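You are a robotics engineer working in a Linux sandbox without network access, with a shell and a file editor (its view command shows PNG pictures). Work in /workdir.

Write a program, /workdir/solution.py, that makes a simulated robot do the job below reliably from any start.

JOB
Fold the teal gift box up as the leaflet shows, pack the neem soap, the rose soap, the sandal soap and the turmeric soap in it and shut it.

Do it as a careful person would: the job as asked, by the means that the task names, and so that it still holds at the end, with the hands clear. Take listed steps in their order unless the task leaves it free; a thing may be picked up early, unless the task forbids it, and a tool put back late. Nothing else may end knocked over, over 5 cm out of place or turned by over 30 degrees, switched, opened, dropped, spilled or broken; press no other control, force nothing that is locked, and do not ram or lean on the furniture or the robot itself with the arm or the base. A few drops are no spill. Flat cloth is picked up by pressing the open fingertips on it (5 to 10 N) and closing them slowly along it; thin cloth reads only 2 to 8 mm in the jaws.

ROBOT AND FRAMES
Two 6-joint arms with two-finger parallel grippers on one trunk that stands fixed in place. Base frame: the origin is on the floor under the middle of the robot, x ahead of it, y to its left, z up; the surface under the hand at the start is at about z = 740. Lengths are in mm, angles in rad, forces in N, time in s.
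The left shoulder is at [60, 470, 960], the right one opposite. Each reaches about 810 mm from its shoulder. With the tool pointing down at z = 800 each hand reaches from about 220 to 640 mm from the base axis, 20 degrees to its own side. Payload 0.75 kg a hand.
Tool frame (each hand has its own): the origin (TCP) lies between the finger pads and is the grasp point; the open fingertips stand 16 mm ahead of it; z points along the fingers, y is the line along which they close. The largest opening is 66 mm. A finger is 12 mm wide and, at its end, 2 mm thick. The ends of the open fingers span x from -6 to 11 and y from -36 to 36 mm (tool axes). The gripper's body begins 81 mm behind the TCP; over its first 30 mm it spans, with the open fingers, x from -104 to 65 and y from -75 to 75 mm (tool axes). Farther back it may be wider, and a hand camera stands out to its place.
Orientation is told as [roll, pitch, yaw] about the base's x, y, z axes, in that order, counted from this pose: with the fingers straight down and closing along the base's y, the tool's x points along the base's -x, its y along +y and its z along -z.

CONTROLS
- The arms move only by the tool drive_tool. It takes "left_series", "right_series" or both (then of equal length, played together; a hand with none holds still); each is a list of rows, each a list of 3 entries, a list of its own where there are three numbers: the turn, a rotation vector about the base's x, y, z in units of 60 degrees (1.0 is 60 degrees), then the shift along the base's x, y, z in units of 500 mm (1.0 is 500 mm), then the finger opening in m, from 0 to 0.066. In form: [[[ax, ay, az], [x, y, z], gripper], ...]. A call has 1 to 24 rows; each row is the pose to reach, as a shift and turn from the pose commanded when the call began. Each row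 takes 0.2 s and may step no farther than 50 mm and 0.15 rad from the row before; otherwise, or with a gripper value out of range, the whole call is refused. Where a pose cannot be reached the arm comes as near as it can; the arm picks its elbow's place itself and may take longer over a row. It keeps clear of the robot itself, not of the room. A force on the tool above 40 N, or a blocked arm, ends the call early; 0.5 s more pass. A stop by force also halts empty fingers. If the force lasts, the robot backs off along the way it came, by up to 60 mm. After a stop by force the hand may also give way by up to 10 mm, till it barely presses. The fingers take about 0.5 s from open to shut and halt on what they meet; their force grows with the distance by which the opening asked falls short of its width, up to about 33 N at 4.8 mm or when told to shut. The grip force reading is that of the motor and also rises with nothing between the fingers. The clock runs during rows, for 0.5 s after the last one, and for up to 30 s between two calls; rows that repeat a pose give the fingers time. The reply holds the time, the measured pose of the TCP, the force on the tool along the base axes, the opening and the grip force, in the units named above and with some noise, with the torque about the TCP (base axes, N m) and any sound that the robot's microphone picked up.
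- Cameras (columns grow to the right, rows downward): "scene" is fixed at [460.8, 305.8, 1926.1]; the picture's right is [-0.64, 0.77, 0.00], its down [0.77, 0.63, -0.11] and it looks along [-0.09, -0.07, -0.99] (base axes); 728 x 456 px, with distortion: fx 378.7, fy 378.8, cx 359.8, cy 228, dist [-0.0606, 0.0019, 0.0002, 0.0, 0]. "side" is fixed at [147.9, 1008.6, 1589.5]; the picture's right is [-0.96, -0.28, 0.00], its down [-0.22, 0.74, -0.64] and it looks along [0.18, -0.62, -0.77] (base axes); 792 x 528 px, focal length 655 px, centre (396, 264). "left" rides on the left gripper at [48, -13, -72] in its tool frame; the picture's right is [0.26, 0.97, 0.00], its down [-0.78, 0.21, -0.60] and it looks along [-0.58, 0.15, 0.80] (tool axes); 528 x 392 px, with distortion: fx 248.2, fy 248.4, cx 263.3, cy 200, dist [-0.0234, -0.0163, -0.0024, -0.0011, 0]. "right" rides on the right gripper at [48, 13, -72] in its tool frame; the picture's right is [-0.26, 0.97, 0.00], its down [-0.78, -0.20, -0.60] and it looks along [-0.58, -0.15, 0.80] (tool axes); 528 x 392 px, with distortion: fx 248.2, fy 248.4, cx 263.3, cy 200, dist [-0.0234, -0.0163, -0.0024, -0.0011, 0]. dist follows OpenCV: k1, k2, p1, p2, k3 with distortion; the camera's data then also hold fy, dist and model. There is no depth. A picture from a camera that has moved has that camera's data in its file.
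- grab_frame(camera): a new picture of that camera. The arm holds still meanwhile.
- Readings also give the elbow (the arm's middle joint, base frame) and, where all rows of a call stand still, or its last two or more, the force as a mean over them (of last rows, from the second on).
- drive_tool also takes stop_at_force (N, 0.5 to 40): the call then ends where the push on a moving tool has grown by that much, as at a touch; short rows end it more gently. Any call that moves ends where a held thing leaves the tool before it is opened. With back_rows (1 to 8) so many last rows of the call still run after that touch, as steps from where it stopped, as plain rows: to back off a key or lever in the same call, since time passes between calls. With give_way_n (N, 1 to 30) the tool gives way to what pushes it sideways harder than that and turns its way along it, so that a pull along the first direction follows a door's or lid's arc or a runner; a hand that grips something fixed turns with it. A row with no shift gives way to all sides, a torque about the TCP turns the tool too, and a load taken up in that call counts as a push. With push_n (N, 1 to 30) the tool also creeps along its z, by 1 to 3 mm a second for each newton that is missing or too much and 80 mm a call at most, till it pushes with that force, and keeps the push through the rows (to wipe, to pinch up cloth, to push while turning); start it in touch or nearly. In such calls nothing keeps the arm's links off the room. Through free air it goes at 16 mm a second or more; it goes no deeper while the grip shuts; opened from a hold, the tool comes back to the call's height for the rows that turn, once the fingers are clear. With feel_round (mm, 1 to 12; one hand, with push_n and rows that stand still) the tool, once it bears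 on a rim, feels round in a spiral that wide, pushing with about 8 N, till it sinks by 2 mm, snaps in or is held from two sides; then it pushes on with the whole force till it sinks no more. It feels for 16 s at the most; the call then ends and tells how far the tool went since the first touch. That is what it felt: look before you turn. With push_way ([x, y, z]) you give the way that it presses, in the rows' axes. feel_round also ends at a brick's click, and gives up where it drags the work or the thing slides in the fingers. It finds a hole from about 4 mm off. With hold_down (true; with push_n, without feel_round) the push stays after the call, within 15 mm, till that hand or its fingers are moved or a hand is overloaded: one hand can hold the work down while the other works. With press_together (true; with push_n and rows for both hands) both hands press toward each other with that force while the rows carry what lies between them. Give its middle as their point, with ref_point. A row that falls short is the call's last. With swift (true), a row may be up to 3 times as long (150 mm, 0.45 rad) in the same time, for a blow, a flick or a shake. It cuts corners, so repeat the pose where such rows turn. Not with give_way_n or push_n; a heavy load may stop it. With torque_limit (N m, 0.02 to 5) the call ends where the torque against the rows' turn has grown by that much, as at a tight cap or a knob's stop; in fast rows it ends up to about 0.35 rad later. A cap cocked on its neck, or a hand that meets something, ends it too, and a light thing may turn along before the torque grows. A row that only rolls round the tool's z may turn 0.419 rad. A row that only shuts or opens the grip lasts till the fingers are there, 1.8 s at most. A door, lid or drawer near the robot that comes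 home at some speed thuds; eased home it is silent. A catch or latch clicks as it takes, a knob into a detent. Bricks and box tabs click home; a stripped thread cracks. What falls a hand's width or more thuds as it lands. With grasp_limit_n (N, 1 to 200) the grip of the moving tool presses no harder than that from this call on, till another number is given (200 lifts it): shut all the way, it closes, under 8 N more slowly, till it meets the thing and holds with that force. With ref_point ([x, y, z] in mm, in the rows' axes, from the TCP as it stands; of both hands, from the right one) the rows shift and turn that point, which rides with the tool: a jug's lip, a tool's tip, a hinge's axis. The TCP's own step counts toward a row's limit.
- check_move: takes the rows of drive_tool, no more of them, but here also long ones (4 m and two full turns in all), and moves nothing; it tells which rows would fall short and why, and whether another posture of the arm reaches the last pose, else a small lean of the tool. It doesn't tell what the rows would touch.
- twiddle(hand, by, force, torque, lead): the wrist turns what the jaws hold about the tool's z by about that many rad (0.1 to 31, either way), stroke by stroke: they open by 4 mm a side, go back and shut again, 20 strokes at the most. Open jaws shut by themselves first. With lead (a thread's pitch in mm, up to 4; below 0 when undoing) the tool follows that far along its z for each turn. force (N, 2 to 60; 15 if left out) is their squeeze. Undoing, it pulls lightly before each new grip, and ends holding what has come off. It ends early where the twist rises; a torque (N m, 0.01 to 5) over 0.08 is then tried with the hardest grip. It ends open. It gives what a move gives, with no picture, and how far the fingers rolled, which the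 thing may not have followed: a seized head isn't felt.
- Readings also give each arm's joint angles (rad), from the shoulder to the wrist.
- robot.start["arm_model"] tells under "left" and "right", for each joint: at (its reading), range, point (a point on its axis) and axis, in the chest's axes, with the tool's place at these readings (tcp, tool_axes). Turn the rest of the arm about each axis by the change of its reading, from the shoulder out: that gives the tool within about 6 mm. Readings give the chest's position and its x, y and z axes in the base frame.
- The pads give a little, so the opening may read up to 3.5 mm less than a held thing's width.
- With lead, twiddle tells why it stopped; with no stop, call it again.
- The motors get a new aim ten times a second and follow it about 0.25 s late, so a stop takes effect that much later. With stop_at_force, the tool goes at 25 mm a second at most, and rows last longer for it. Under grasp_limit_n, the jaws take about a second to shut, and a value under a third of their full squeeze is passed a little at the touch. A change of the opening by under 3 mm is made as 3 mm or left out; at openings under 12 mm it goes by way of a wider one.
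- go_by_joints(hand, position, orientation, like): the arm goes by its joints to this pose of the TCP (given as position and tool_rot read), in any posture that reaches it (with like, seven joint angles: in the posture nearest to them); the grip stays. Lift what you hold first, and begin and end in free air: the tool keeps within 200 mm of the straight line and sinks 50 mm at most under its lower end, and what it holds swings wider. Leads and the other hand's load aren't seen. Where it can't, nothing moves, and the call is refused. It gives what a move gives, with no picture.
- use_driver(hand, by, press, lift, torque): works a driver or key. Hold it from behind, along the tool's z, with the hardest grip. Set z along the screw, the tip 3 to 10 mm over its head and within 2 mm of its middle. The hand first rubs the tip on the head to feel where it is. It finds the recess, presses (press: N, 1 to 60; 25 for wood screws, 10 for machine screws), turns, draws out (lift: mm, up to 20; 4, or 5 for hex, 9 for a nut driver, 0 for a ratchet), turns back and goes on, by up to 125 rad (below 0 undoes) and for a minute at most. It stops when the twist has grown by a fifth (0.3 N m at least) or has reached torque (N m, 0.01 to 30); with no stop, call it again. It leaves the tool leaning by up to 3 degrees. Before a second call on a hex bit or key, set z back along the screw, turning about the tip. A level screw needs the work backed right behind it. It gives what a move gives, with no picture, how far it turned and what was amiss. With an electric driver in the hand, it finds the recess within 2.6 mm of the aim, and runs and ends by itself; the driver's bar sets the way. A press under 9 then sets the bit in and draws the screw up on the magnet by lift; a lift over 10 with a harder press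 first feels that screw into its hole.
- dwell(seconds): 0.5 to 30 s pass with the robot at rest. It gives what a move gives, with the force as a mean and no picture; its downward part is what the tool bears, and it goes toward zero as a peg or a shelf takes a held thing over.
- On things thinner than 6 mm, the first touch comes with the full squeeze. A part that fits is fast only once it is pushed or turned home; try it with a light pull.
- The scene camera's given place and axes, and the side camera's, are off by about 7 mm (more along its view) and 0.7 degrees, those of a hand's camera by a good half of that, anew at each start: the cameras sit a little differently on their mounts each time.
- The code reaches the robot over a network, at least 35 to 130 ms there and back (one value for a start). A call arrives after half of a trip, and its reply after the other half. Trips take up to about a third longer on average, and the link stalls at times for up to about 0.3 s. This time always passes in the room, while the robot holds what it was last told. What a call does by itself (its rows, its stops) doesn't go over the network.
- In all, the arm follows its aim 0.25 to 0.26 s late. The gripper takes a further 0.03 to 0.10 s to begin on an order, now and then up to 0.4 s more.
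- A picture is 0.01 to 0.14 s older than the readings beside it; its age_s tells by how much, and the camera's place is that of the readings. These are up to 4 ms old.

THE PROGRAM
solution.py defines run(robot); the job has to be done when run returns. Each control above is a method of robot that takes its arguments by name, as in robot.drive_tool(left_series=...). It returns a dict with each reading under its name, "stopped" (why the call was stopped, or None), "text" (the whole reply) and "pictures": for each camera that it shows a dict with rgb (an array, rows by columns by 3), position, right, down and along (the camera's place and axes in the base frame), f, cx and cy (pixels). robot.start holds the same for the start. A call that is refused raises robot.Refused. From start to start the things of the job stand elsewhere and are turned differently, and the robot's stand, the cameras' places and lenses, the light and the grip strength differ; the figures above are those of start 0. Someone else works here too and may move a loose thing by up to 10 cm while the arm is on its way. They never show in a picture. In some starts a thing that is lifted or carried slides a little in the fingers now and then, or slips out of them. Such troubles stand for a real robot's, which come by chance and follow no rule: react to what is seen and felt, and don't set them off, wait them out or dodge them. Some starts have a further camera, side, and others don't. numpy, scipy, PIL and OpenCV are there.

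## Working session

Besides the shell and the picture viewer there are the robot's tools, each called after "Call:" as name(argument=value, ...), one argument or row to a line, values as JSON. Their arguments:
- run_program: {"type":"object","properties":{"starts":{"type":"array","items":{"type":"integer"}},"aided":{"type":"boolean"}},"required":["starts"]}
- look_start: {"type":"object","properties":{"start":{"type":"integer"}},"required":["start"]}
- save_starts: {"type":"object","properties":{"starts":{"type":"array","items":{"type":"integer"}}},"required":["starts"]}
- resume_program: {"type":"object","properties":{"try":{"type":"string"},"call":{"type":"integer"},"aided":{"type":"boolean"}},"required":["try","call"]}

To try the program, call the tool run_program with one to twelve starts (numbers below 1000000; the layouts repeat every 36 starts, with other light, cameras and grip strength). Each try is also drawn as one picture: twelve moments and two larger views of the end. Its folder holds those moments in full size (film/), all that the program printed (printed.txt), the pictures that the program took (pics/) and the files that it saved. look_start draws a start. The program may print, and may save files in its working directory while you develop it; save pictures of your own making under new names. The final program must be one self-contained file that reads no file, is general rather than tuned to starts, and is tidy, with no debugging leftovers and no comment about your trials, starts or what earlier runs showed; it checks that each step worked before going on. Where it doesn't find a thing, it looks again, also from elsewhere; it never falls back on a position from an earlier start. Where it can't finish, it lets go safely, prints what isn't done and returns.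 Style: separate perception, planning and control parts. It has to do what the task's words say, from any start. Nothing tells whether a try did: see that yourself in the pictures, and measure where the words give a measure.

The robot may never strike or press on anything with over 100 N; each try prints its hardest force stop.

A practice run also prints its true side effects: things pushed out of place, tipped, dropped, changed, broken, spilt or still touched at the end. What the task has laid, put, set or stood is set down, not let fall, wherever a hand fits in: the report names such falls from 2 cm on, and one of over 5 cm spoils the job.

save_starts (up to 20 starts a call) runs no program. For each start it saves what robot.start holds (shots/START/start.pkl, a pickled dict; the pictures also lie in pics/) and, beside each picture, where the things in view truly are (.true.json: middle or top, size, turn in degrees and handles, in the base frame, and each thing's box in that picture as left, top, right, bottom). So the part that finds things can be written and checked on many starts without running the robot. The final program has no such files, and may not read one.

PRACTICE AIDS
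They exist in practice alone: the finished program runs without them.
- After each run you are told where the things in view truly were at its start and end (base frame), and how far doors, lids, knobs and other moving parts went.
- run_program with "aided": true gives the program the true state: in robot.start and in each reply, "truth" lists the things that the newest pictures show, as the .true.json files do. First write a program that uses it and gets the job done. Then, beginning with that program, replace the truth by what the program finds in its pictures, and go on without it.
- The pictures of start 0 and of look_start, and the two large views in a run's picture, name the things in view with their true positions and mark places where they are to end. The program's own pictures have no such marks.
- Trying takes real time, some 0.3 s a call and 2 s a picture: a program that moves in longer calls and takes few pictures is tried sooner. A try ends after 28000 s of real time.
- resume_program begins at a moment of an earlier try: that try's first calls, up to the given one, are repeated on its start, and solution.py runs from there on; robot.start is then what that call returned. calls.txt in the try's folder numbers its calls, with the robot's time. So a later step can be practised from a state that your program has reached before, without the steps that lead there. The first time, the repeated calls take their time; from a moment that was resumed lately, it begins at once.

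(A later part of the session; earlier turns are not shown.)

```bash
cd /workdir/src; cat d_plan.py
```

```text
# ======================================================================================
# Planning: the hands' ways in the frame of the box, and where box and tray should lie
# ======================================================================================

class Lever:
    """Folds a panel that lies on the table with one hand: one finger (the heel) presses the card
    behind the crease, and the hand tips over it while the other (the toe) pushes the panel."""
    PRESS, TILT = 17.0, 45.0

    def __init__(self, name, along, flip):
        panel = PANELS[name]
        self.outward, self.flip = panel.outward, flip
        self.axis = np.cross(panel.outward, UP)
        setback = 6.5 if name == 'inner wall' else 0.0   # it bends at the far side of the wall's top
        self.hinge = panel.hinge * (1, 1, 0) + self.axis * along - panel.outward * setback
        self.depth = depth(name) + setback
        self.close = 9.0 if setback else 12.0

    def way(self, behind, tilt, gap, height=None):
        """The heel so far behind the crease: pressing, or at a height over the card."""
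        R = turn(self.axis, tilt) @ axes(-UP, self.flip * self.outward)
        heel = self.hinge - self.outward * (behind + TIP_THICKNESS) + UP * (CARD + (-0.5 if height is None else height))
        return tips_at(heel, R, gap, -self.flip * (gap / 2 + TIP_THICKNESS), -UP * self.PRESS * (height is None))

    def keys(self):
        return [self.way(self.close, tilt, gap) for tilt, gap in ((0, WIDEST), (25, 60), (47, 50))] + [self.way(38, self.TILT, 10)]

    def gap(self, behind, tilt, angle):
        """The opening at which the toe has the panel at an angle."""
        e, ahead = behind + TIP_THICKNESS, angle - tilt
        on_edge = (e * cos(tilt) + self.depth * cos(ahead) + CARD / 2 * sin(ahead) - TIP_THICKNESS
                   - 0.098 * (self.depth * sin(ahead) - e * sin(tilt)))
        if ahead <= 70:
            return on_edge
        return max(on_edge, (e * sin(angle) + CARD / 2 * (1 - cos(angle))) / sin(ahead) - TIP_THICKNESS)

    def carried_to(self, behind, tilt, start, share=1.0):
        """The panel's angle where its edge stays on one spot of the toe."""
        height = self.depth * sin(start) + share * (behind + TIP_THICKNESS) * sin(tilt)
        return tilt + np.degrees(np.arcsin(min(height / self.depth, sin(75))))

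    def prising(self, behind, first_tilt, width):
        """Lifts the edge of a flat panel, which is squeezed between the fingers at this width."""
        actual = width - self.depth + 1
        return [self.way(behind, tilt, width + self.gap(actual, tilt, self.carried_to(actual, tilt, 0))
                         - self.gap(actual, 0, 0)).opened(20)
                for tilt in np.r_[first_tilt + vec(0.7, 1.7, 3), np.linspace(5, 47, 15)]]

    def bending(self, behind, start, goal):
        """Takes a panel whose edge is off the table as far towards the goal as one stroke can.
        The hand tips; then, where the toe has got behind the panel, the jaws shut, in two parts."""
        goal = min(goal, 88 + self.TILT + np.degrees(np.arcsin(behind * cos(self.TILT) / self.depth)))
        parts = [[(tilt, min(self.carried_to(behind, tilt, start - 2, 0.85), goal))
                  for tilt in np.linspace(0, self.TILT, 10)]]
        reached = parts[0][-1][1]
        if self.TILT + 40 < reached < goal:
            shutting = [(self.TILT, angle) for angle in np.linspace(reached, goal, 9)[1:]]
            parts += [shutting[:2], shutting[2:]]
        return [[self.way(behind, tilt, self.gap(behind, tilt, angle)) for tilt, angle in part] for part in parts]


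def grip_on(name, angles, u, v, approach, flip, gap=0.0):
    """The way that pinches a panel at (u, v), the fingers pointing along approach, as in the flat blank."""
    R, t = panel_frames(angles)[name]
    return tips_at(R @ vec(u, v, CARD / 2) + t, R @ axes(approach, flip * UP), gap)


APPROACH = 40.0


def with_approach(ways):
    return [ways[0].backed(APPROACH), *ways]


def sign(name):
    return 1 if name.startswith('left') else -1


def ear_ways(name, angles, flip, stops):
    s, panel = sign(name), PANELS[name]
    u = panel.hinge[0] + panel.outward[0] * 37
    return [grip_on(name, {**angles, name: stop}, u, s * 126, -s * Y, flip) for stop in stops]


def holding_way(u, v, lean, flip):
    """Shut fingers press the card down, the hand leaning so far towards the lid."""
    return tips_at(vec(u, v, CARD - 0.5), axes(vec(-sin(lean), 0, -cos(lean)), flip * X), 0, push=-16 * UP, lowest=True)


def wall_raising_ways(angles, flip):
    """Lifts the front wall by the inner wall, which stands on it, and eases it half way back."""
    start, top = angles['front wall'], 52.0

    def way(wall, hand):
        bent = {**angles, 'front wall': wall, 'inner wall': angles['inner wall'] + hand - (wall - start)}
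        return grip_on('inner wall', bent, -144.7, 0, X, flip)

    hand = min(0.6 * (top - start), 115 - start - angles['wall top'] - angles['inner wall'])
    return ([way(start + (top - start) * t, hand * t) for t in np.linspace(0, 1, 9)],
            [way(wall, hand) for wall in np.linspace(top, 0.45 * top, 5)[1:]])


class Roller:
    """Open jaws astride the front wall: the outer finger stands it up, the inner one tucks the inner wall in."""
    TILT = 38.0

    def __init__(self, flip):
        self.flip = flip

    def way(self, inward, height, tilt, gap):
        """The outer fingertip so far inward of the front wall's crease, and so high."""
        R = axes(vec(sin(tilt), 0, -cos(tilt)), -self.flip * X)
        return tips_at(PANELS['front wall'].hinge + vec(inward, 0, height), R, gap, self.flip * gap / 2)

    def behind_wall(self, wall):
        return self.way(-56 * cos(wall) - 10, max(4, 40 * sin(wall) - 10), 12, WIDEST)

    def standing(self, wall):
        arc = [self.way(-40 * cos(a) - 1.4, 40 * sin(a) - 1.4 * cos(a), 25, WIDEST) for a in np.linspace(wall + 8, 90, 8)]
        return ([self.behind_wall(wall).shifted(X * 16)] + arc
                + [self.way(1, 40, 25, WIDEST), self.way(1, 40, self.TILT, WIDEST)])

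    def astride(self, inward, height, tilt):
        """The inner fingertip at a place, and the outer finger on the upright front wall."""
        gap = (inward + 1) / cos(tilt) if tilt > 0 else (inward + 1) * cos(tilt) - (48.7 - height) * sin(tilt)
        return self.way(inward - gap * cos(tilt), height - gap * sin(tilt), tilt, gap)

    def tucking(self):
        """The inner fingertip goes round the inner wall's crease."""
        ways = []
        for angle in (-35, -15, 0, 15, 30, 45, 58, 68):
            inward, height = 7.5 + 39 * cos(angle), 48.5 - 39 * sin(angle)
            ways.append(self.astride(inward, height, max(-10, np.degrees(np.arctan2(height - 40, inward)))))
        return ways

    def keys(self):
        return [self.behind_wall(18), self.way(1, 40, self.TILT, WIDEST), self.way(1, 14, 0, 8)]


def seating_way(flip):
    """The fingertips on top of the front wall."""
    return tips_at(vec(-60, 0, 52.5), axes(-UP, flip * Y), 20, push=-18 * UP)


# Where the soaps go (u, v), and how far off their middle they are held so that the fingers miss the ears.
SOAP_PLACES = [(-16, 41, 0), (-16, -41, 0), (34, 41, -15), (34, -41, 15)]
SOAP_GRIP_DEPTH = 12.0


def soap_way(point, yaw, flip, gap):
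    """Fingers down across a soap whose underside's middle is at the point, its length along yaw."""
    return tips_at(point + UP * (SOAP[2] - SOAP_GRIP_DEPTH), axes(-UP, flip * turn(UP, yaw) @ Y), gap)


def picking_way(soap, along):
    """The right hand's grip on a soap, so far off its middle along the tool's x."""
    ways = [soap_way(vec(*soap[:2], TABLE + TRAY_FLOOR), soap[2], flip, 56) for flip in FLIPS]
    way = min(ways, key=lambda way: abs(inverse('right', way.p, way.R)[5]))
    return way.shifted(way.R[:, 0] * along)


def is_packed(soap, box_pose):
    """Whether a soap lies in the box and leaves room for the wings and the flap."""
    return outside(place(soap, rectangle(*SOAP[:2])), np.r_[place(box_pose, 6 * X)[:2], box_pose[2]], vec(118, 186)).max() < 0


def lid_raising_ways(angles, flip):
    """Lifts lid and back wall by the flap, and eases them back."""
    flap = angles['flap']
    start, top, rest = vec(angles['back wall'], angles['lid'], flap), vec(68, 6, flap - 16), vec(36, 1, flap - 4)
    ways = [grip_on('flap', {**angles, 'back wall': wall, 'lid': lid, 'flap': flap}, 254, 0, -X, flip)
            for wall, lid, flap in np.r_[np.linspace(start, top, 11), np.linspace(top, rest, 5)[1:]]]
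    return ways[:11], ways[11:]


def front_holding_way():
    """Shut fingers press on top of the front wall, leaning away from the lid."""
    return tips_at(vec(-63, 0, 51), axes(unit(X - UP), -Y), 0, push=-10 * UP, lowest=True)


def outer_face(name, wall, lid, angle, u, v):
    """A point on the outside of the lid, a wing or the flap, and the normal there."""
    R, t = panel_frames({**dict.fromkeys(CREASES, 0.0), name: angle, 'back wall': wall, 'lid': lid})[name]
    return R @ vec(u, v, 0) + t, -R[:, 2]


def corner_lead(R, normal):
    """How far a fingertip's corner stands out towards a face, in the normal's direction."""
    return normal * TIP_WIDTH / 2 * abs(R[:, 0] @ normal)


def lid_pushing_way(wall, lid, wing=0.0, inward=40.0):
    """One finger pushes the lid (its side on the edge, later its tip on the face), the other tucks the left wing in."""
    inner, normal = outer_face('lid', wall, lid, 0, 196, 60)
    outer, wing_normal = outer_face('left wing', wall, lid, wing, 196, 125)
    across, back = unit(outer - inner), vec(-sin(15), 0, -cos(15))
    R = axes(back - across * (back @ across), -across)
    inner, outer = inner + corner_lead(R, normal), outer + corner_lead(R, wing_normal)
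    under_edge = X * 41.5 * sin(max(0, 96 - wall - lid))
    return tips_at((inner + outer) / 2 + under_edge - Y * inward, R, (outer - inner) @ across)


FLAP_PUSH = -60.0   # where along the flap it is pushed


def flap_pushing_way(lid, flap):
    """The jaws astride the flap's crease: one finger on the lid, the other on the flap."""
    on_lid = outer_face('lid', 90, lid, 0, 215, FLAP_PUSH)[0]
    on_flap = outer_face('flap', 90, lid, flap, 260, FLAP_PUSH)[0]
    across = unit(on_lid - on_flap)
    return tips_at((on_lid + on_flap) / 2, axes(np.cross(Y, across), across), np.linalg.norm(on_lid - on_flap))


def lid_lowering_ways(wall, lid):
    """Stands the back wall up, pushes the left wing in, and takes the wings down between the sides."""
    keys = [(wall, lid, 0, 55), (90, 24, 0, 0), (90, 24, 96, 0), (90, 61, 96, 0), (90, 61, 0, 0)]
    stops = [keys[0]] + [stop for a, b in zip(keys, keys[1:]) for stop in np.linspace(a, b, 8)[1:]]
    ways = [lid_pushing_way(*stop) for stop in stops]
    return [ways[0].shifted(X * 38)] + ways


def backing_ways():
    """From the lid to behind the back wall, where open fingers keep it upright and the box from sliding."""
    R = axes(vec(-sin(48), 0, -cos(48)), -Y)
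    behind = tips_at(PANELS['back wall'].hinge + vec(CARD / 2, FLAP_PUSH, 35) + corner_lead(R, X), R, 50)
    return [lid_pushing_way(90, 61, 0, 0).shifted(vec(80, 0, 20)), behind.shifted(vec(45, 0, 40)), behind.shifted(X * 16), behind]


def flap_reaching_ways():
    """From the top of the front wall to the flap's crease."""
    clear, on_flap = front_holding_way().shifted(UP * 3), flap_tucking_ways()[0]
    return [clear, clear.backed(90), on_flap.shifted(UP * 45), on_flap.shifted(UP * 20), on_flap]


def flap_tucking_ways():
    """Bends the flap in, takes it down behind the inner wall, leaves it there and presses the lid home."""
    keys = [(63, 50), (63, 110), (79, 108), (80, 40), (92, 10)]
    return [flap_pushing_way(*keys[0])] + [flap_pushing_way(*stop) for a, b in zip(keys, keys[1:])
                                           for stop in np.linspace(a, b, 6)[1:]]


def box_pushing_way(flip):
    """Open fingers against the front wall."""
    R = axes(vec(sin(35), 0, -cos(35)), flip * Y)
    return tips_at(vec(-68, 0, 28) - corner_lead(R, X), R, WIDEST)


def viewing_way(x, y, height, heading, lean):
    """The open hand at a place over the table, its camera looking along the heading."""
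    ahead = turn(UP, heading) @ X
    return Way(vec(x, y, TABLE + height), axes(ahead * sin(lean) - UP * cos(lean), np.cross(UP, ahead)), WIDEST)


def watching_way(x, y, height, target):
    """The open hand at a place, its camera seeing the target through the gap between the fingers."""
    dx, dy = target[:2] - (x, y)
    slant = np.degrees(np.arctan2(np.hypot(dx, dy) + 48, height + 72))
    return viewing_way(x, y, height, np.degrees(np.arctan2(dy, dx)), np.clip(slant - 58, -22, 20))


def calibrating_ways(side):
    """Views of the blank in the middle of the table, from postures that tell the joints' errors apart."""
    s = sign(side)
    return [viewing_way(x, s * y, 150, s * heading, lean) for x, y, heading, lean in (
        (420, 160, -135, 25), (240, 160, -135, -25), (280, 80, -30, 25), (280, -40, 30, -25),
        (460, 60, 30, 25), (480, 120, 120, -25))]


# Where the hands wait (x, y, height). The right arm stays low and stretched, for a drying rack hangs over it.
PARKING = {'left': (270, 400, 340), 'right': (470, -360, 260)}
LOOKOUTS = ((440, 220, 240), (330, 130, 220), (460, 100, 220))   # for the left hand; mirrored for the right


Option = namedtuple('Option', 'side ways choice farthest', defaults=[900.0])   # one manner of doing a step
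FLIPS = (1, -1)   # the two ways round of a pair of fingers


def lever_options(name, side):
    reach = {'side': 35, 'wall': 15, 'wing': 12, 'flap': 40}[name[-4:]]
    levers = [Lever(name, along, flip) for along in (-reach, 0, reach) for flip in FLIPS]
    return [Option(side, lever.keys(), lever, 500) for lever in levers]


def ear_options(name, angles, side):
    stops = np.linspace(np.clip(angles[name], -12, 0), 152, 5)
    return [Option(side, with_approach(ear_ways(name, angles, flip, stops)), flip) for flip in FLIPS]


def holding_options(side, u, lean):
    places = (0,) if 0 < u < 60 else (-30, 0, 30)
    return [Option(side, [holding_way(u, v, lean, flip)], None) for flip in FLIPS for v in places]


def outside(points, pose, size):
    """How far points lie outside a rectangle at a pose (or at many, one to each row of points)."""
    pose = np.asarray(pose, float)
    local = (points - place(pose, np.zeros((1, 3)))) @ turn(UP, pose[..., 2])
    return (np.abs(local[..., :2]) - size[:2] / 2).max(-1)


class Planner:
    """Judges steps by the joint travel and the room that they leave to spare, and finds places for them."""
    AMPLE = 0.18

    def __init__(self, room):
        self.room = room

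    def comfort(self, option, poses):
        poses = np.atleast_2d(poses)
        worst, roll = np.full(len(poses), 1.0), None
        for way in option.ways:
            p, R = place(poses, way.p), turn(UP, poses[:, 2]) @ way.R
            q = inverse(option.side, p, R)
            hand = p[:, None] + hand_points(max(way.gap, 30)) @ np.swapaxes(R, 1, 2)
            off_platform = np.maximum(hand[..., 0] - PLATFORM_FRONT, hand[..., 2] - PLATFORM_TOP)
            spare = [np.minimum(off_platform, self.room.off_stand(hand)).min(1) + 3,
                     option.farthest - np.linalg.norm((p - SHOULDER[option.side])[:, :2], axis=1)]
            if way.push.any():
                spare.append(self.room.on_table(p) - way.gap / 2)
            worst = np.minimum.reduce([worst, joint_margin(q), np.nan_to_num(q[:, 4] - 0.22), np.min(spare, 0) / 120])
            if roll is not None:   # the wrist cannot pass the end of its roll
                worst[np.abs(q[:, 5] - roll) > np.pi] = -1
            roll = q[:, 5]
        return worst

    def choose(self, options, pose, enough):
        """The easiest of the options with the box where it is, or None."""
        ease = [self.comfort(option, pose)[0] for option in options]
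        return options[int(np.argmax(ease))] if max(ease) >= enough else None

    def clearance(self, poses, angles, trays):
        """Of the box at these poses, from trays, leaflet, the robot's platform and the table's edges."""
        poses, edges = np.atleast_2d(poses), footprint(angles)
        points = place(poses, edges)
        high = points[:, edges[:, 2] > PLATFORM_UNDERSIDE - TABLE - 8, 0]
        spare = [self.room.off_stand(points).min(1) - 10, self.room.on_table(poses) - 50,
                 high.min(1, initial=999) - PLATFORM_FRONT]
        return np.min(spare + [outside(points, tray, TRAY).min(1) for tray in trays], 0)

    def box_place(self, steps, angles, trays, usual, turnable=True):
        """A pose near the usual one at which each step has an easy option, and nothing is in the way."""
        yaws = usual[2] + (np.arange(-40, 41, 5) if turnable else np.zeros(1))
        poses = block(np.arange(270, 461, 10), np.arange(-110, 331, 10), yaws)
        clear = self.clearance(poses, angles, trays)
        keep = clear >= min(12, clear.max())
        poses, clear = poses[keep], clear[keep]
        ease = np.min([np.max([self.comfort(option, poses) for option in options], 0) for options in steps], 0)
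        away = np.linalg.norm((poses - usual) * (1, 1, 3), axis=1)
        return poses[np.argmax(1500 * np.minimum(ease, self.AMPLE) + 3 * np.minimum(clear, 25) - away)]

    def carrying(self, box, goal, trays):
        """A grip on a standing wall, and the poses through which it takes the box towards the goal."""
        angles, grips = box.angles, []
        for flip in (1, -1):
            for wall in ('left side', 'right side'):
                if angles[wall] > 55:
                    grips += [grip_on(wall, angles, u, sign(wall) * 127.5, -sign(wall) * Y, flip) for u in (-32, 0, 32)]
        t = np.linspace(0, 1, 13)
        early, late = np.minimum(2 * t, 1), np.maximum(2 * t - 1, 0)
        paths = [box.pose + (goal - box.pose) * np.c_[shift, shift, spin]
                 for shift, spin in ((t, t), (early, t), (t, late), (t, early), (late, t))]
        path = max(paths, key=lambda poses: min(8, self.clearance(poses[1:], angles, trays).min()))
        options = [Option(side, [grip, grip.backed(APPROACH)], None) for side in SHOULDER for grip in grips]
        ease = np.array([np.minimum.accumulate(self.comfort(option, path)) for option in options])
        for option, row in zip(options, ease):   # the wrist cannot pass the end of its roll on the way
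            ways = [option.ways[0].placed(pose) for pose in path]
            roll = inverse(option.side, np.array([w.p for w in ways]), np.array([w.R for w in ways]))[:, 5]
            row[1:][np.cumsum(np.abs(np.diff(roll)) > 2) > 0] = -1
        count = int((ease.max(0) >= 0.05).sum())
        if count < 2:
            raise Unfinished('no hand can move the box')
        return options[int(np.argmax(ease[:, count - 1]))], path[:count]

    def tray_place(self, tray, boxes, room, farthest):
        """A place near the tray's, within the right arm's reach, that leaves room for boxes (pose, angles)."""
        poses = block(np.arange(310, 721, 10), np.arange(-480, 0, 10), [tray[2]])
        poses = poses[(self.room.on_table(poses) >= 70) & (np.linalg.norm(poses[:, :2] - SHOULDER['right'][:2], axis=1) < farthest)]
        clear = outside(np.concatenate([place(pose, footprint(angles)) for pose, angles in boxes]), poses, TRAY).min(1)
        return poses[np.argmax(20 * np.minimum(clear, room) - np.linalg.norm(poses - tray, axis=1))]


def free_spot(tray, soaps):
    """The offset from the tray's middle, as small as may be, at which a finger has room between the soaps."""
    offsets = block(np.arange(-60, 61, 3), np.arange(-60, 61, 3), [0])
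    room = np.min([outside(offsets + tray, soap, SOAP) for soap in soaps] + [np.full(len(offsets), 25)], 0)
    return offsets[np.argmax(np.minimum(room, 14) * 8 + room - 0.3 * np.linalg.norm(offsets, axis=1))]


def tray_way(pose, yaw_of_hand):
    """Shut fingers press on the middle of the tray, leaning outwards as far as the reach demands."""
    outward = (vec(*pose[:2], 0) - SHOULDER['right']) * (1, 1, 0)
    lean = np.interp(np.linalg.norm(outward), (540, 690), (0, 36))
    R = axes(unit(outward) * sin(lean) - UP * cos(lean), turn(UP, yaw_of_hand) @ Y)
    return tips_at(vec(*pose[:2], TABLE + TRAY_FLOOR - 0.5), R, 0, push=-8 * UP, lowest=True)
```

```bash
cd /workdir/src; cat e_control.py g_run.py z_dev.py x_run.py mk.sh
```

```text
# ======================================================================================
# Arm control
# ======================================================================================

class Blocked(Exception):
    """A move cannot go on: the hand has met something, the place is out of reach, or the work has moved."""


class Link:
    """The robot, its arms and its latest readings."""

    def __init__(self, robot):
        self.robot, self.readings, self.clicks = robot, robot.start, 0
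        self.arms = {side: Arm(self, side) for side in SHOULDER}

    def wait(self, seconds):
        self.readings = self.robot.dwell(seconds=seconds)

    def play(self, plans, **options):
        """Send each arm its steps of (joints, opening, push), at once; go on where only a grip has lost touch."""
        while all(plans.values()):
            calls = {arm: arm.rows(steps[:24 if len(plans) == 1 else 12]) for arm, steps in plans.items()}
            length = max(len(rows) for rows, _ in calls.values())
            self.readings = self.robot.drive_tool(**options, **{
                arm.side + '_series': rows + rows[-1:] * (length - len(rows)) for arm, (rows, _) in calls.items()})
            self.clicks += self.readings['text'].count('click')
            why = self.readings['stopped'] or ('out of reach' if 'out of reach' in self.readings['text'] else None)
            if why:
                self.recover(plans)
                if 'left the tool' not in why:
                    raise Blocked(why)
                arm = next(iter(plans))
                done = int(np.argmin([np.abs(q - arm.state.q).sum() for q, _, _ in plans[arm][:len(calls[arm][1])]]))
            else:
                for arm, (_, states) in calls.items():
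                    arm.commanded, arm.state = states[-1]
                    done = len(states)
            plans = {arm: steps[done:] for arm, steps in plans.items()}

    def recover(self, moved):
        """A stop ends the commands of both arms, so a hand that was holding the box down presses anew."""
        for arm in self.arms.values():
            push = arm.state.push
            if arm in moved:
                arm.state = arm.state._replace(gap=min(WIDEST, arm.width()))
            if arm in moved or self.readings['stopped']:
                arm.relax()
                if arm not in moved and push.any():
                    arm.follow([arm.aim()._replace(push=push)])


class Arm:
    """One arm, commanded in true coordinates, ahead of its joints' play, sag and give."""
    PLAY = vec(3, 16, 8, 2, 4.5, 3.5) / 1000        # rad
    SAG = vec(0, 3.2, 1.1, 8, 3, 0) / 1000          # rad per N m of its own weight
    STIFFNESS = vec(105, 245, 280, 30, 80, 12)      # N m per rad
    State = namedtuple('State', 'q heading gap push')

    def __init__(self, link, side):
        self.link, self.side, self.flaws = link, side, Flaws(side)
        self.state = self.State(self.joints(), np.zeros(6), min(WIDEST, self.width()), np.zeros(3))
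        self.relax()

    def width(self):
        return self.link.readings[self.side + '_width']

    def grip_force(self):
        return self.link.readings[self.side + '_grip_force']

    def joints(self):
        """Joint readings, worked back from the tool's pose, which is told more finely."""
        readings = self.link.readings
        fine = inverse(self.side, vec(*readings[self.side + '_position']), tool_axes(readings, self.side))
        coarse = np.delete(readings[self.side + '_joint angles'], 2) * JOINT_SIGNS[self.side]
        return fine if np.abs(fine - coarse).max() < 0.05 else coarse

    def measured(self):
        return Way(*self.flaws.forward(self.joints()), self.width())

    def aim(self):
        return Way(*self.flaws.forward(self.state.q), self.state.gap, self.state.push)

    def solve(self, way):
        q = self.flaws.inverse(way.p, way.R)
        if joint_margin(q) < 0.01:
            raise Blocked('out of reach')
        return q

    def command(self, state):
        p, R, points, directions = chain(self.side, state.q)
        masses = ((0.8, points[1:3].mean(0), 2), (0.75, points[2:4].mean(0), 3), (1.0, points[3] + R[:, 2] * 85, 6))

        def torques(force, at):
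            return (directions * np.cross((at - points) / 1000, force)).sum(1)

        weight = sum(torques(-9.81 * mass * UP, at) * (np.arange(6) < borne_by) for mass, at, borne_by in masses)
        return (state.q - self.SAG * weight + self.PLAY * state.heading
                + torques(state.push, p + R @ TIP) / self.STIFFNESS)

    def relax(self):
        """Take the present pose for the one that was aimed at."""
        self.state = self.state._replace(q=self.joints(), push=np.zeros(3))
        self.commanded = self.command(self.state)

    def rows(self, steps):
        """The rows of one call, and the command and the state after each step that they take."""
        origin, start = forward(self.side, self.commanded)
        rows, states, state, last = [], [], self.state, self.commanded
        for q, gap, push in steps:
            state = self.State(q, np.clip(state.heading + (q - state.q) / 0.0015, -1, 1), gap, push)
            command = self.command(state)
            (p0, R0), (p1, R1) = forward(self.side, last), forward(self.side, command)
            parts = int(max(np.linalg.norm(p1 - p0) / 46, np.linalg.norm(turn_between(R0, R1)) / 0.14)) + 1
            if rows and len(rows) + parts > 24:
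                break
            for part in np.linspace(last, command, parts + 1)[1:]:
                p, R = forward(self.side, part)
                rows.append([(turn_between(start, R) / (np.pi / 3)).tolist(), ((p - origin) / 500).tolist(),
                             float(np.clip(gap, 0, WIDEST)) / 1000])
            last = command
            states.append((command, state))
        return rows, states

    def follow(self, ways, step=30.0, spin=0.11, jaw=100.0, **options):
        """Go straight from way to way, by at most so many mm, rad and mm of opening a row."""
        steps, a = [], self.aim()
        for b in ways:
            rotation = turn_between(a.R, b.R)
            count = int(max(np.linalg.norm(b.p - a.p) / step, np.linalg.norm(rotation) / spin,
                            abs(b.gap - a.gap) / jaw, np.linalg.norm(b.push - a.push) / 8)) + 1
            for t in np.linspace(0, 1, count + 1)[1:]:
                way = Way(a.p + (b.p - a.p) * t, Rotation.from_rotvec(rotation * t).as_matrix() @ a.R, 0)
                steps.append((self.solve(way), a.gap + (b.gap - a.gap) * t, a.push + (b.push - a.push) * t))
            a = b
        self.link.play({self: steps}, **options)

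    def reach(self, way, tolerance=0.7, tries=2):
        """Go to a way through free air, and mend what is left of the error."""
        for _ in range(tries):
            self.relax()
            self.follow([way])
            if np.linalg.norm(self.measured().p - way.p) < tolerance:
                break

    def travel(self, way, height):
        """Rise, and swing by the joints to above a way, with the fingertips so high over the table."""
        def above(w):
            """Joints on the way up from w, drawing in where the arm is too short."""
            top = max(w.p[2], TABLE + height + TIP[2])
            inward = unit((SHOULDER[self.side] - w.p) * (1, 1, 0))
            for z in np.linspace(w.p[2], top, int((top - w.p[2]) / 35) + 2)[1:]:
                joints = self.flaws.inverse(vec(*w.p[:2], z) + np.arange(0, 200, 5)[:, None] * inward, w.R)
                if joint_margin(joints).max() > 0.02:
                    yield joints[np.argmax(joint_margin(joints) > 0.02)]

        self.relax()
        rise, fall = [self.state.q, *above(self.aim())], [self.solve(way), *above(way)]
        count = int((np.abs(fall[-1] - rise[-1]) / vec(0.08, 0.08, 0.08, 0.13, 0.13, 0.13)).max()) + 1
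        swing = [*np.linspace(rise[-1], fall[-1], count + 1)[1:], fall[-1]]
        self.link.play({self: [(q, self.state.gap, np.zeros(3)) for q in rise[1:]] + [(q, way.gap, np.zeros(3)) for q in swing]})

    def get_to(self, way, height):
        """Travel with an empty hand; where that is broken off, draw back and try once more."""
        try:
            self.travel(way, height)
        except Blocked:
            self.follow([self.aim().backed(25)])
            self.travel(way, height)

    def pinch(self, force):
        self.follow([self.aim().opened(0)] * 3, jaw=8, grasp_limit_n=force)

    def let_go(self, gap=26.0, distance=APPROACH):
        way = self.aim().shifted(0).opened(gap)
        self.follow([way, way, way.backed(distance)], jaw=12)

    def press(self, way):
        """Come down on the way's point and bear on it with its push."""
        self.reach(way.shifted(UP * 4.5))
        self.follow([way.shifted(UP * 0.5), way], step=3)

    def press_flat(self, way):
        """Press on something that lies flat on the table, and learn from the touch how high the hand truly is."""
        self.press(way)
        for _ in range(4):
            error = self.measured().p[2] - way.p[2] - 0.5
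            if error > 8:
                raise Blocked('the hand has come down on something')
            self.flaws.shoulder[2] -= error
            if abs(error) < 0.9:
                return
            self.follow([way], step=3)

    def lift(self, by=70.0):
        way = self.aim()
        self.follow([way.shifted(UP * 3), way.shifted(UP * by)])


def run(robot):
    job = Job(robot)
    for number, (_, step) in enumerate(job.steps):
        try:
            step()
        except (Unfinished, Blocked, robot.Refused) as why:
            print(f'Not done ({why}):', ', '.join(name for name, _ in job.steps[number:]))
            job.free_hands()
            return
    print('The box is folded, packed and shut.')


# ---- development only
import os, pickle, time, traceback
np.set_printoptions(linewidth=220, suppress=True, precision=0)
NAMES = {n: 'teal gift box ' + n.replace('wing', 'lid wing').replace('flap', 'lid flap') for n in CREASES}
SHORT = {n: ''.join(w[0] for w in n.split()) for n in CREASES}
class D: override, peeking, job, records, frame = False, set(), None, [], np.zeros(3)
def log(*a):
    with open('log.txt', 'a') as f: print(*[round(float(x), 1) if isinstance(x, (float, np.floating)) else x for x in a], file=f)
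class Counting:
    def __init__(s, robot): s.robot, s.n, s.start, s.t, s.Refused = robot, 0, robot.start, 0, robot.Refused
    def __getattr__(s, name):
        def call(**kw):
            r = getattr(s.robot, name)(**kw); s.n += 1
            if name == 'grab_frame': s.last = r
            else:
                s.t = r['time']; t = [l for l in r['text'].split('\n') if any(w in l.lower() for w in ('heard', 'reach', 'leant', 'struck'))]
                if t or (r['stopped'] and 'left the tool' not in r['stopped']): log('  !!', s.n, [k[0] for k in kw if 'series' in k], (r['stopped'] or '')[:70], str(t)[:100], *[np.int32(r[k[:-6] + 'force']) for k in kw if 'series' in k])
            return r
        return call
def true_box(th, x):
    """Pose and angles from the truth, nan where not in view."""
    out = np.full(17, np.nan)
    for n, f in NAMES.items():
        if f in th: out[ANGLE[n]] = th[f]['now']
    if 'teal gift box' in th:
        b = th['teal gift box']; yaw = x[2] + (b['yaw'] + 90 - x[2] + 180) % 360 - 180; num = den = 0
        for n in ('left side', 'right side', 'front wall', 'back wall'):
            if NAMES[n] in th:
                a = np.cross(PANELS[n].outward, UP) @ turn(UP, yaw).T; t = vec(*th[NAMES[n]]['axis']); c = np.cross(a, t * np.sign(a @ t))[2]; num += np.degrees(c); den += 1
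        out[:3] = *b['centre'][:2], yaw + (num / den if den else 0)
        out[:3] += D.frame; out[:2] += np.radians(D.frame[2]) * vec(40 - out[1], out[0] - 345)
    return out
class TracedEyes(Eyes):
    def shoot(s, *cameras):
        out = []
        for c in cameras:
            p = Eyes.shoot(s, c)[0]; p.n, p.truth = s.robot.n, {t['name']: t for t in s.robot.last.get('truth') or []}; out.append(p)
        return out
    def adopt(s, fit): s.fit = fit; return Eyes.adopt(s, fit)
    def report(s, kind, pictures, before, guesses, ok, t0):
        th = {}
        for p in pictures[-3:]: th.update(p.truth)
        x = s.fit.x; true = true_box(th, x); e = x[:17] - true
        D.records.append(dict(kind=kind, pics=[(p.n, p.camera) for p in pictures], before=before, guesses=guesses, after=x, true=true, th=th, ok=ok))
        pickle.dump((s.mounts, D.records), open('records.pkl', 'wb'))
        show = [n for n in CREASES if abs(x[ANGLE[n]] - before[ANGLE[n]]) > 4 or abs(e[ANGLE[n]]) > 5 or any(n in g for g in guesses)]
        with np.printoptions(precision=1):
            log(s.robot.n, f't{s.robot.t:.0f}', kind, np.int32(x[:3]), 'e', e[:3], f'{s.fit.agreeing}/{s.fit.contradicted}', '' if ok else 'UNSOUND',
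                *[f"{SHORT[n]}={x[ANGLE[n]]:.0f}" + ('' if np.isnan(true[ANGLE[n]]) else f"({true[ANGLE[n]]:.0f})") for n in show], f'{time.process_time() - t0:.1f}s')
        if D.override and kind == 'look' and th:
            if np.nanmax(np.abs(np.r_[e[:3], 0]) / (3.5, 3.5, 1.5, 1)) > 1 and D.job.fine: s.box.pose = true[:3].copy(); log('   OVERRIDE pose')
            for n in CREASES:
                if abs(e[ANGLE[n]]) > 7 or not ok and not np.isnan(true[ANGLE[n]]): s.box.angles[n] = true[ANGLE[n]]; log('   OVERRIDE', n)
            return True
        return ok
    def calibrate(s, pictures, search=False):
        b, t0 = s.unknowns(), time.process_time(); ok = s.report('cal', pictures, b, [], Eyes.calibrate(s, pictures, search), t0)
        if len(pictures) > 3: log('   errors', s.errors)
        D.job.fine = len(pictures) > 10
        if D.job.fine: D.frame = D.frame + (D.records[-1]['after'][:3] - D.records[-1]['true'][:3]); D.job.fine = list(D.frame)
        return ok
    def locate(s, pictures, guesses):
        b, t0 = s.unknowns(), time.process_time(); return s.report('look', pictures, b, guesses, Eyes.locate(s, pictures, guesses), t0)
    def box_is_in_place(s, pictures):
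        ok = Eyes.box_is_in_place(s, pictures); x = s.unknowns(); th = {**pictures[0].truth, **pictures[1].truth}
        f = fit_edges(pictures[1:], x, x, np.r_[3, 3, 1, np.zeros(54)], (4, 3, 2)); true = true_box(th, x)
        D.records.append(dict(kind='hover', pics=[(p.n, p.camera) for p in pictures], before=x, guesses=[], after=f.x, true=true, th=th, ok=ok))
        with np.printoptions(precision=1): log('   hover', s.robot.n, pictures[1].camera, (f.x - x)[:3], f'{f.agreeing}/{f.contradicted}', '' if ok else f'MOVED {true[:3] - x[:3]}')
        return ok if not (D.override and th) or np.isnan(true[0]) else np.abs(true[:2] - x[:2]).max() < (8 if D.job.fine else 20)
def peek(tag, arm=None, cams=('scene',)):
    job = D.job; th = {}
    for p in job.eyes.shoot(*cams): th.update(p.truth)
    true = true_box(th, job.eyes.unknowns()); o = ''; back = turn(UP, -job.box.pose[2]); seen = job.__dict__.setdefault('shown', np.zeros(17))
    if arm: o = f"{arm.side[0]} err {back @ (arm.measured().p - arm.aim().p)} w {arm.width()}/{arm.state.gap:.0f} g {arm.grip_force()} F {back @ job.link.readings[arm.side + '_force']}"
    log('     ', job.link.robot.n, tag, o, '|', np.r_[(back @ vec(*(true - job.eyes.unknowns()[:17])[:2], 0))[:2], true[2] - job.box.pose[2]], *[f'{SHORT[n]}={true[ANGLE[n]]:.0f}' for n in CREASES if abs(true[ANGLE[n]] - seen[ANGLE[n]]) > 1.5])
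    job.shown = np.where(np.abs(true - seen) > 1.5, true, seen)
STACK = []
def traced(cls, name, brief=None):
    plain = getattr(cls, name)
    def wrapper(s, *a, **k):
        if brief: log(' ', name, *brief(s, *a, **k))
        STACK.append(name)
        try: return plain(s, *a, **k)
        except Blocked as why: log('   blocked in', name, str(why)[:50]) if brief else 0; raise
        finally: STACK.pop()
    setattr(cls, name, wrapper)
for name in ('turn_ears', 'roll_front', 'raise_wall', 'lock_front', 'close_lid', 'raise_lid', 'tuck_flap', 'free_hands'): traced(Job, name, lambda s, *a: [])
for name in ('slide', 'carry', 'push_box', 'slide_tray'): traced(Job, name, lambda s, g: [np.array(g).ravel()])
for name in ('prise', 'bend'): traced(Job, name, lambda s, arm, lever, *a: [arm.side, lever.hinge[:2], lever.flip])
traced(Job, 'pack_soap', lambda s, n, *a: [n])
def after(cls, name, then):
    plain = getattr(cls, name)
    def wrapper(s, *a, **k): r = plain(s, *a, **k); then(s, r, *a); return r
    setattr(cls, name, wrapper)
def followed(arm, r, *a):
    if STACK and STACK[-1] in D.peeking and sys._getframe(2).f_code.co_name == STACK[-1]: peek(f'L{sys._getframe(2).f_lineno}', arm, ('scene', OTHER[arm.side]))
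import sys
after(Arm, 'follow', followed)
after(Arm, 'pinch', lambda s, r, f: log('   pinch', s.width(), s.grip_force()))
after(Arm, 'press_flat', lambda s, r, w: log('   touch', s.side, s.flaws.shoulder[2] - D.job.eyes.flaws(s.side).shoulder[2], 'err', np.round(s.measured().p - w.p, 1).tolist()))
after(Link, 'wait', lambda s, r, t: STACK[-1:] in (['prise'], ['bend']) and log('   widths', *[a.width() for a in s.arms.values()]))
def seen_tray(s, r):
    th = {k: v for p in s.pictures[-3:] for k, v in p.truth.items()}; t = th.get('guest soap tray')
    log('  tray', s.tray, t and s.tray - (*t['centre'][:2], s.tray[2] - (s.tray[2] - t['yaw'] + 90) % 180 + 90))
after(Job, 'look_for_tray', seen_tray)
def seen_soap(s, r, name):
    th = {k: v for p in s.pictures[-3:] for k, v in p.truth.items()}; t = th.get(name)
    log('  ', name, r, 'in box', (turn(UP, -s.box.pose[2]) @ (r - s.box.pose))[:2], t and ('e', r - (*t['centre'][:2], r[2] - (r[2] - t['yaw'] + 90) % 180 + 90), t['centre'][2], t['tilt']))
after(Job, 'look_for_soap', seen_soap)
def keep(job, *_):
    arms = {k: {f: tuple(v) if f == 'state' else v.__dict__ if f == 'flaws' else v for f, v in a.__dict__.items() if f != 'link'} for k, a in job.arms.items()}
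    job.kept[job.link.robot.n] = pickle.dumps((arms, job.box.pose, job.box.angles, job.eyes.errors, job.eyes.mounts, job.tray, job.home, job.watching, job.fine))
    pickle.dump((job.kept, job.planner and job.planner.room.__dict__), open('kept.pkl', 'wb'))
after(Job, 'look', keep); after(Job, 'calibrate', keep)
def begin(robot, source=None, n=None):
    job = D.job = Job.__new__(Job); job.kept, job.fine = {}, False
    if source and 'pictures' not in robot.start or source and len(robot.start['pictures']) < 3: robot.start['pictures'] = pickle.load(open('/workdir/shots/0/start.pkl', 'rb'))['pictures']
    Job.__init__(job, Counting(robot)); job.eyes.__class__ = TracedEyes
    if source:
        kept, room = pickle.load(open(f'/workdir/runs/{source}/kept.pkl', 'rb')); job.link.robot.n = n
        arms, job.box.pose, job.box.angles, job.eyes.errors, job.eyes.mounts, job.tray, job.home, job.watching, job.fine = pickle.loads(kept[n])
        D.frame = np.array(job.fine or np.zeros(3)); job.planner = Planner(Room.__new__(Room)); job.planner.room.__dict__.update(room)
        for k, d in arms.items(): job.arms[k].__dict__.update(d); job.arms[k].state = Arm.State(*d['state']); job.arms[k].flaws = Flaws(k); job.arms[k].flaws.__dict__.update(d['flaws'])
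    return job
def steps(job, first=0, last=99):
    try:
        for name, step in job.steps[first:last]: log('==', name); step()
        print('DONE', job.link.robot.n, job.link.robot.t)
    except (Unfinished, Blocked) as why: log('UNFINISHED', why); print('UNFINISHED', name, why)
    except Exception: log(traceback.format_exc()); print(traceback.format_exc()[-500:])
def run(robot):
    D.peeking = {'roll_front', 'lock_front', 'close_lid', 'tuck_flap'}
    job = begin(robot)
    if abs(robot.start['right_position'][1] + 40) < 3:
        arm = job.arms['right']; arm.travel(viewing_way(420, -100, 200, 45, 0), 170)
        for z in (1250, 1256, 1262):
            q = vec(0.9, np.arccos((z - 960) / UPPER_ARM) - UPPER_ARM_BEND, 1.9, 0, 1.2, 0); q0 = arm.joints()
            try: job.link.play({arm: [(k, 66, np.zeros(3)) for k in np.r_[np.linspace(q0, q, 14), np.linspace(q, q * (0, 1, 1, 1, 1, 1), 14), np.linspace(q * (0, 1, 1, 1, 1, 1), q, 14)]]}); log('sweep', z, job.link.readings['right_elbow'])
            except Blocked as why: log('sweep', z, why); break
    steps(job, 0, 99)
#!/bin/sh
# sh mk.sh            -> development build (x_run.py);  sh mk.sh final -> the finished program
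cd /workdir/src; B="a_geometry.py b_box.py c_sight.py c_things.py c_track.py d_plan.py e_control.py f_job.py"
if [ "$1" = final ]; then cat $B g_run.py > ../solution.py; else cat $B z_dev.py ${1:-x_run.py} > ../solution.py; fi
```

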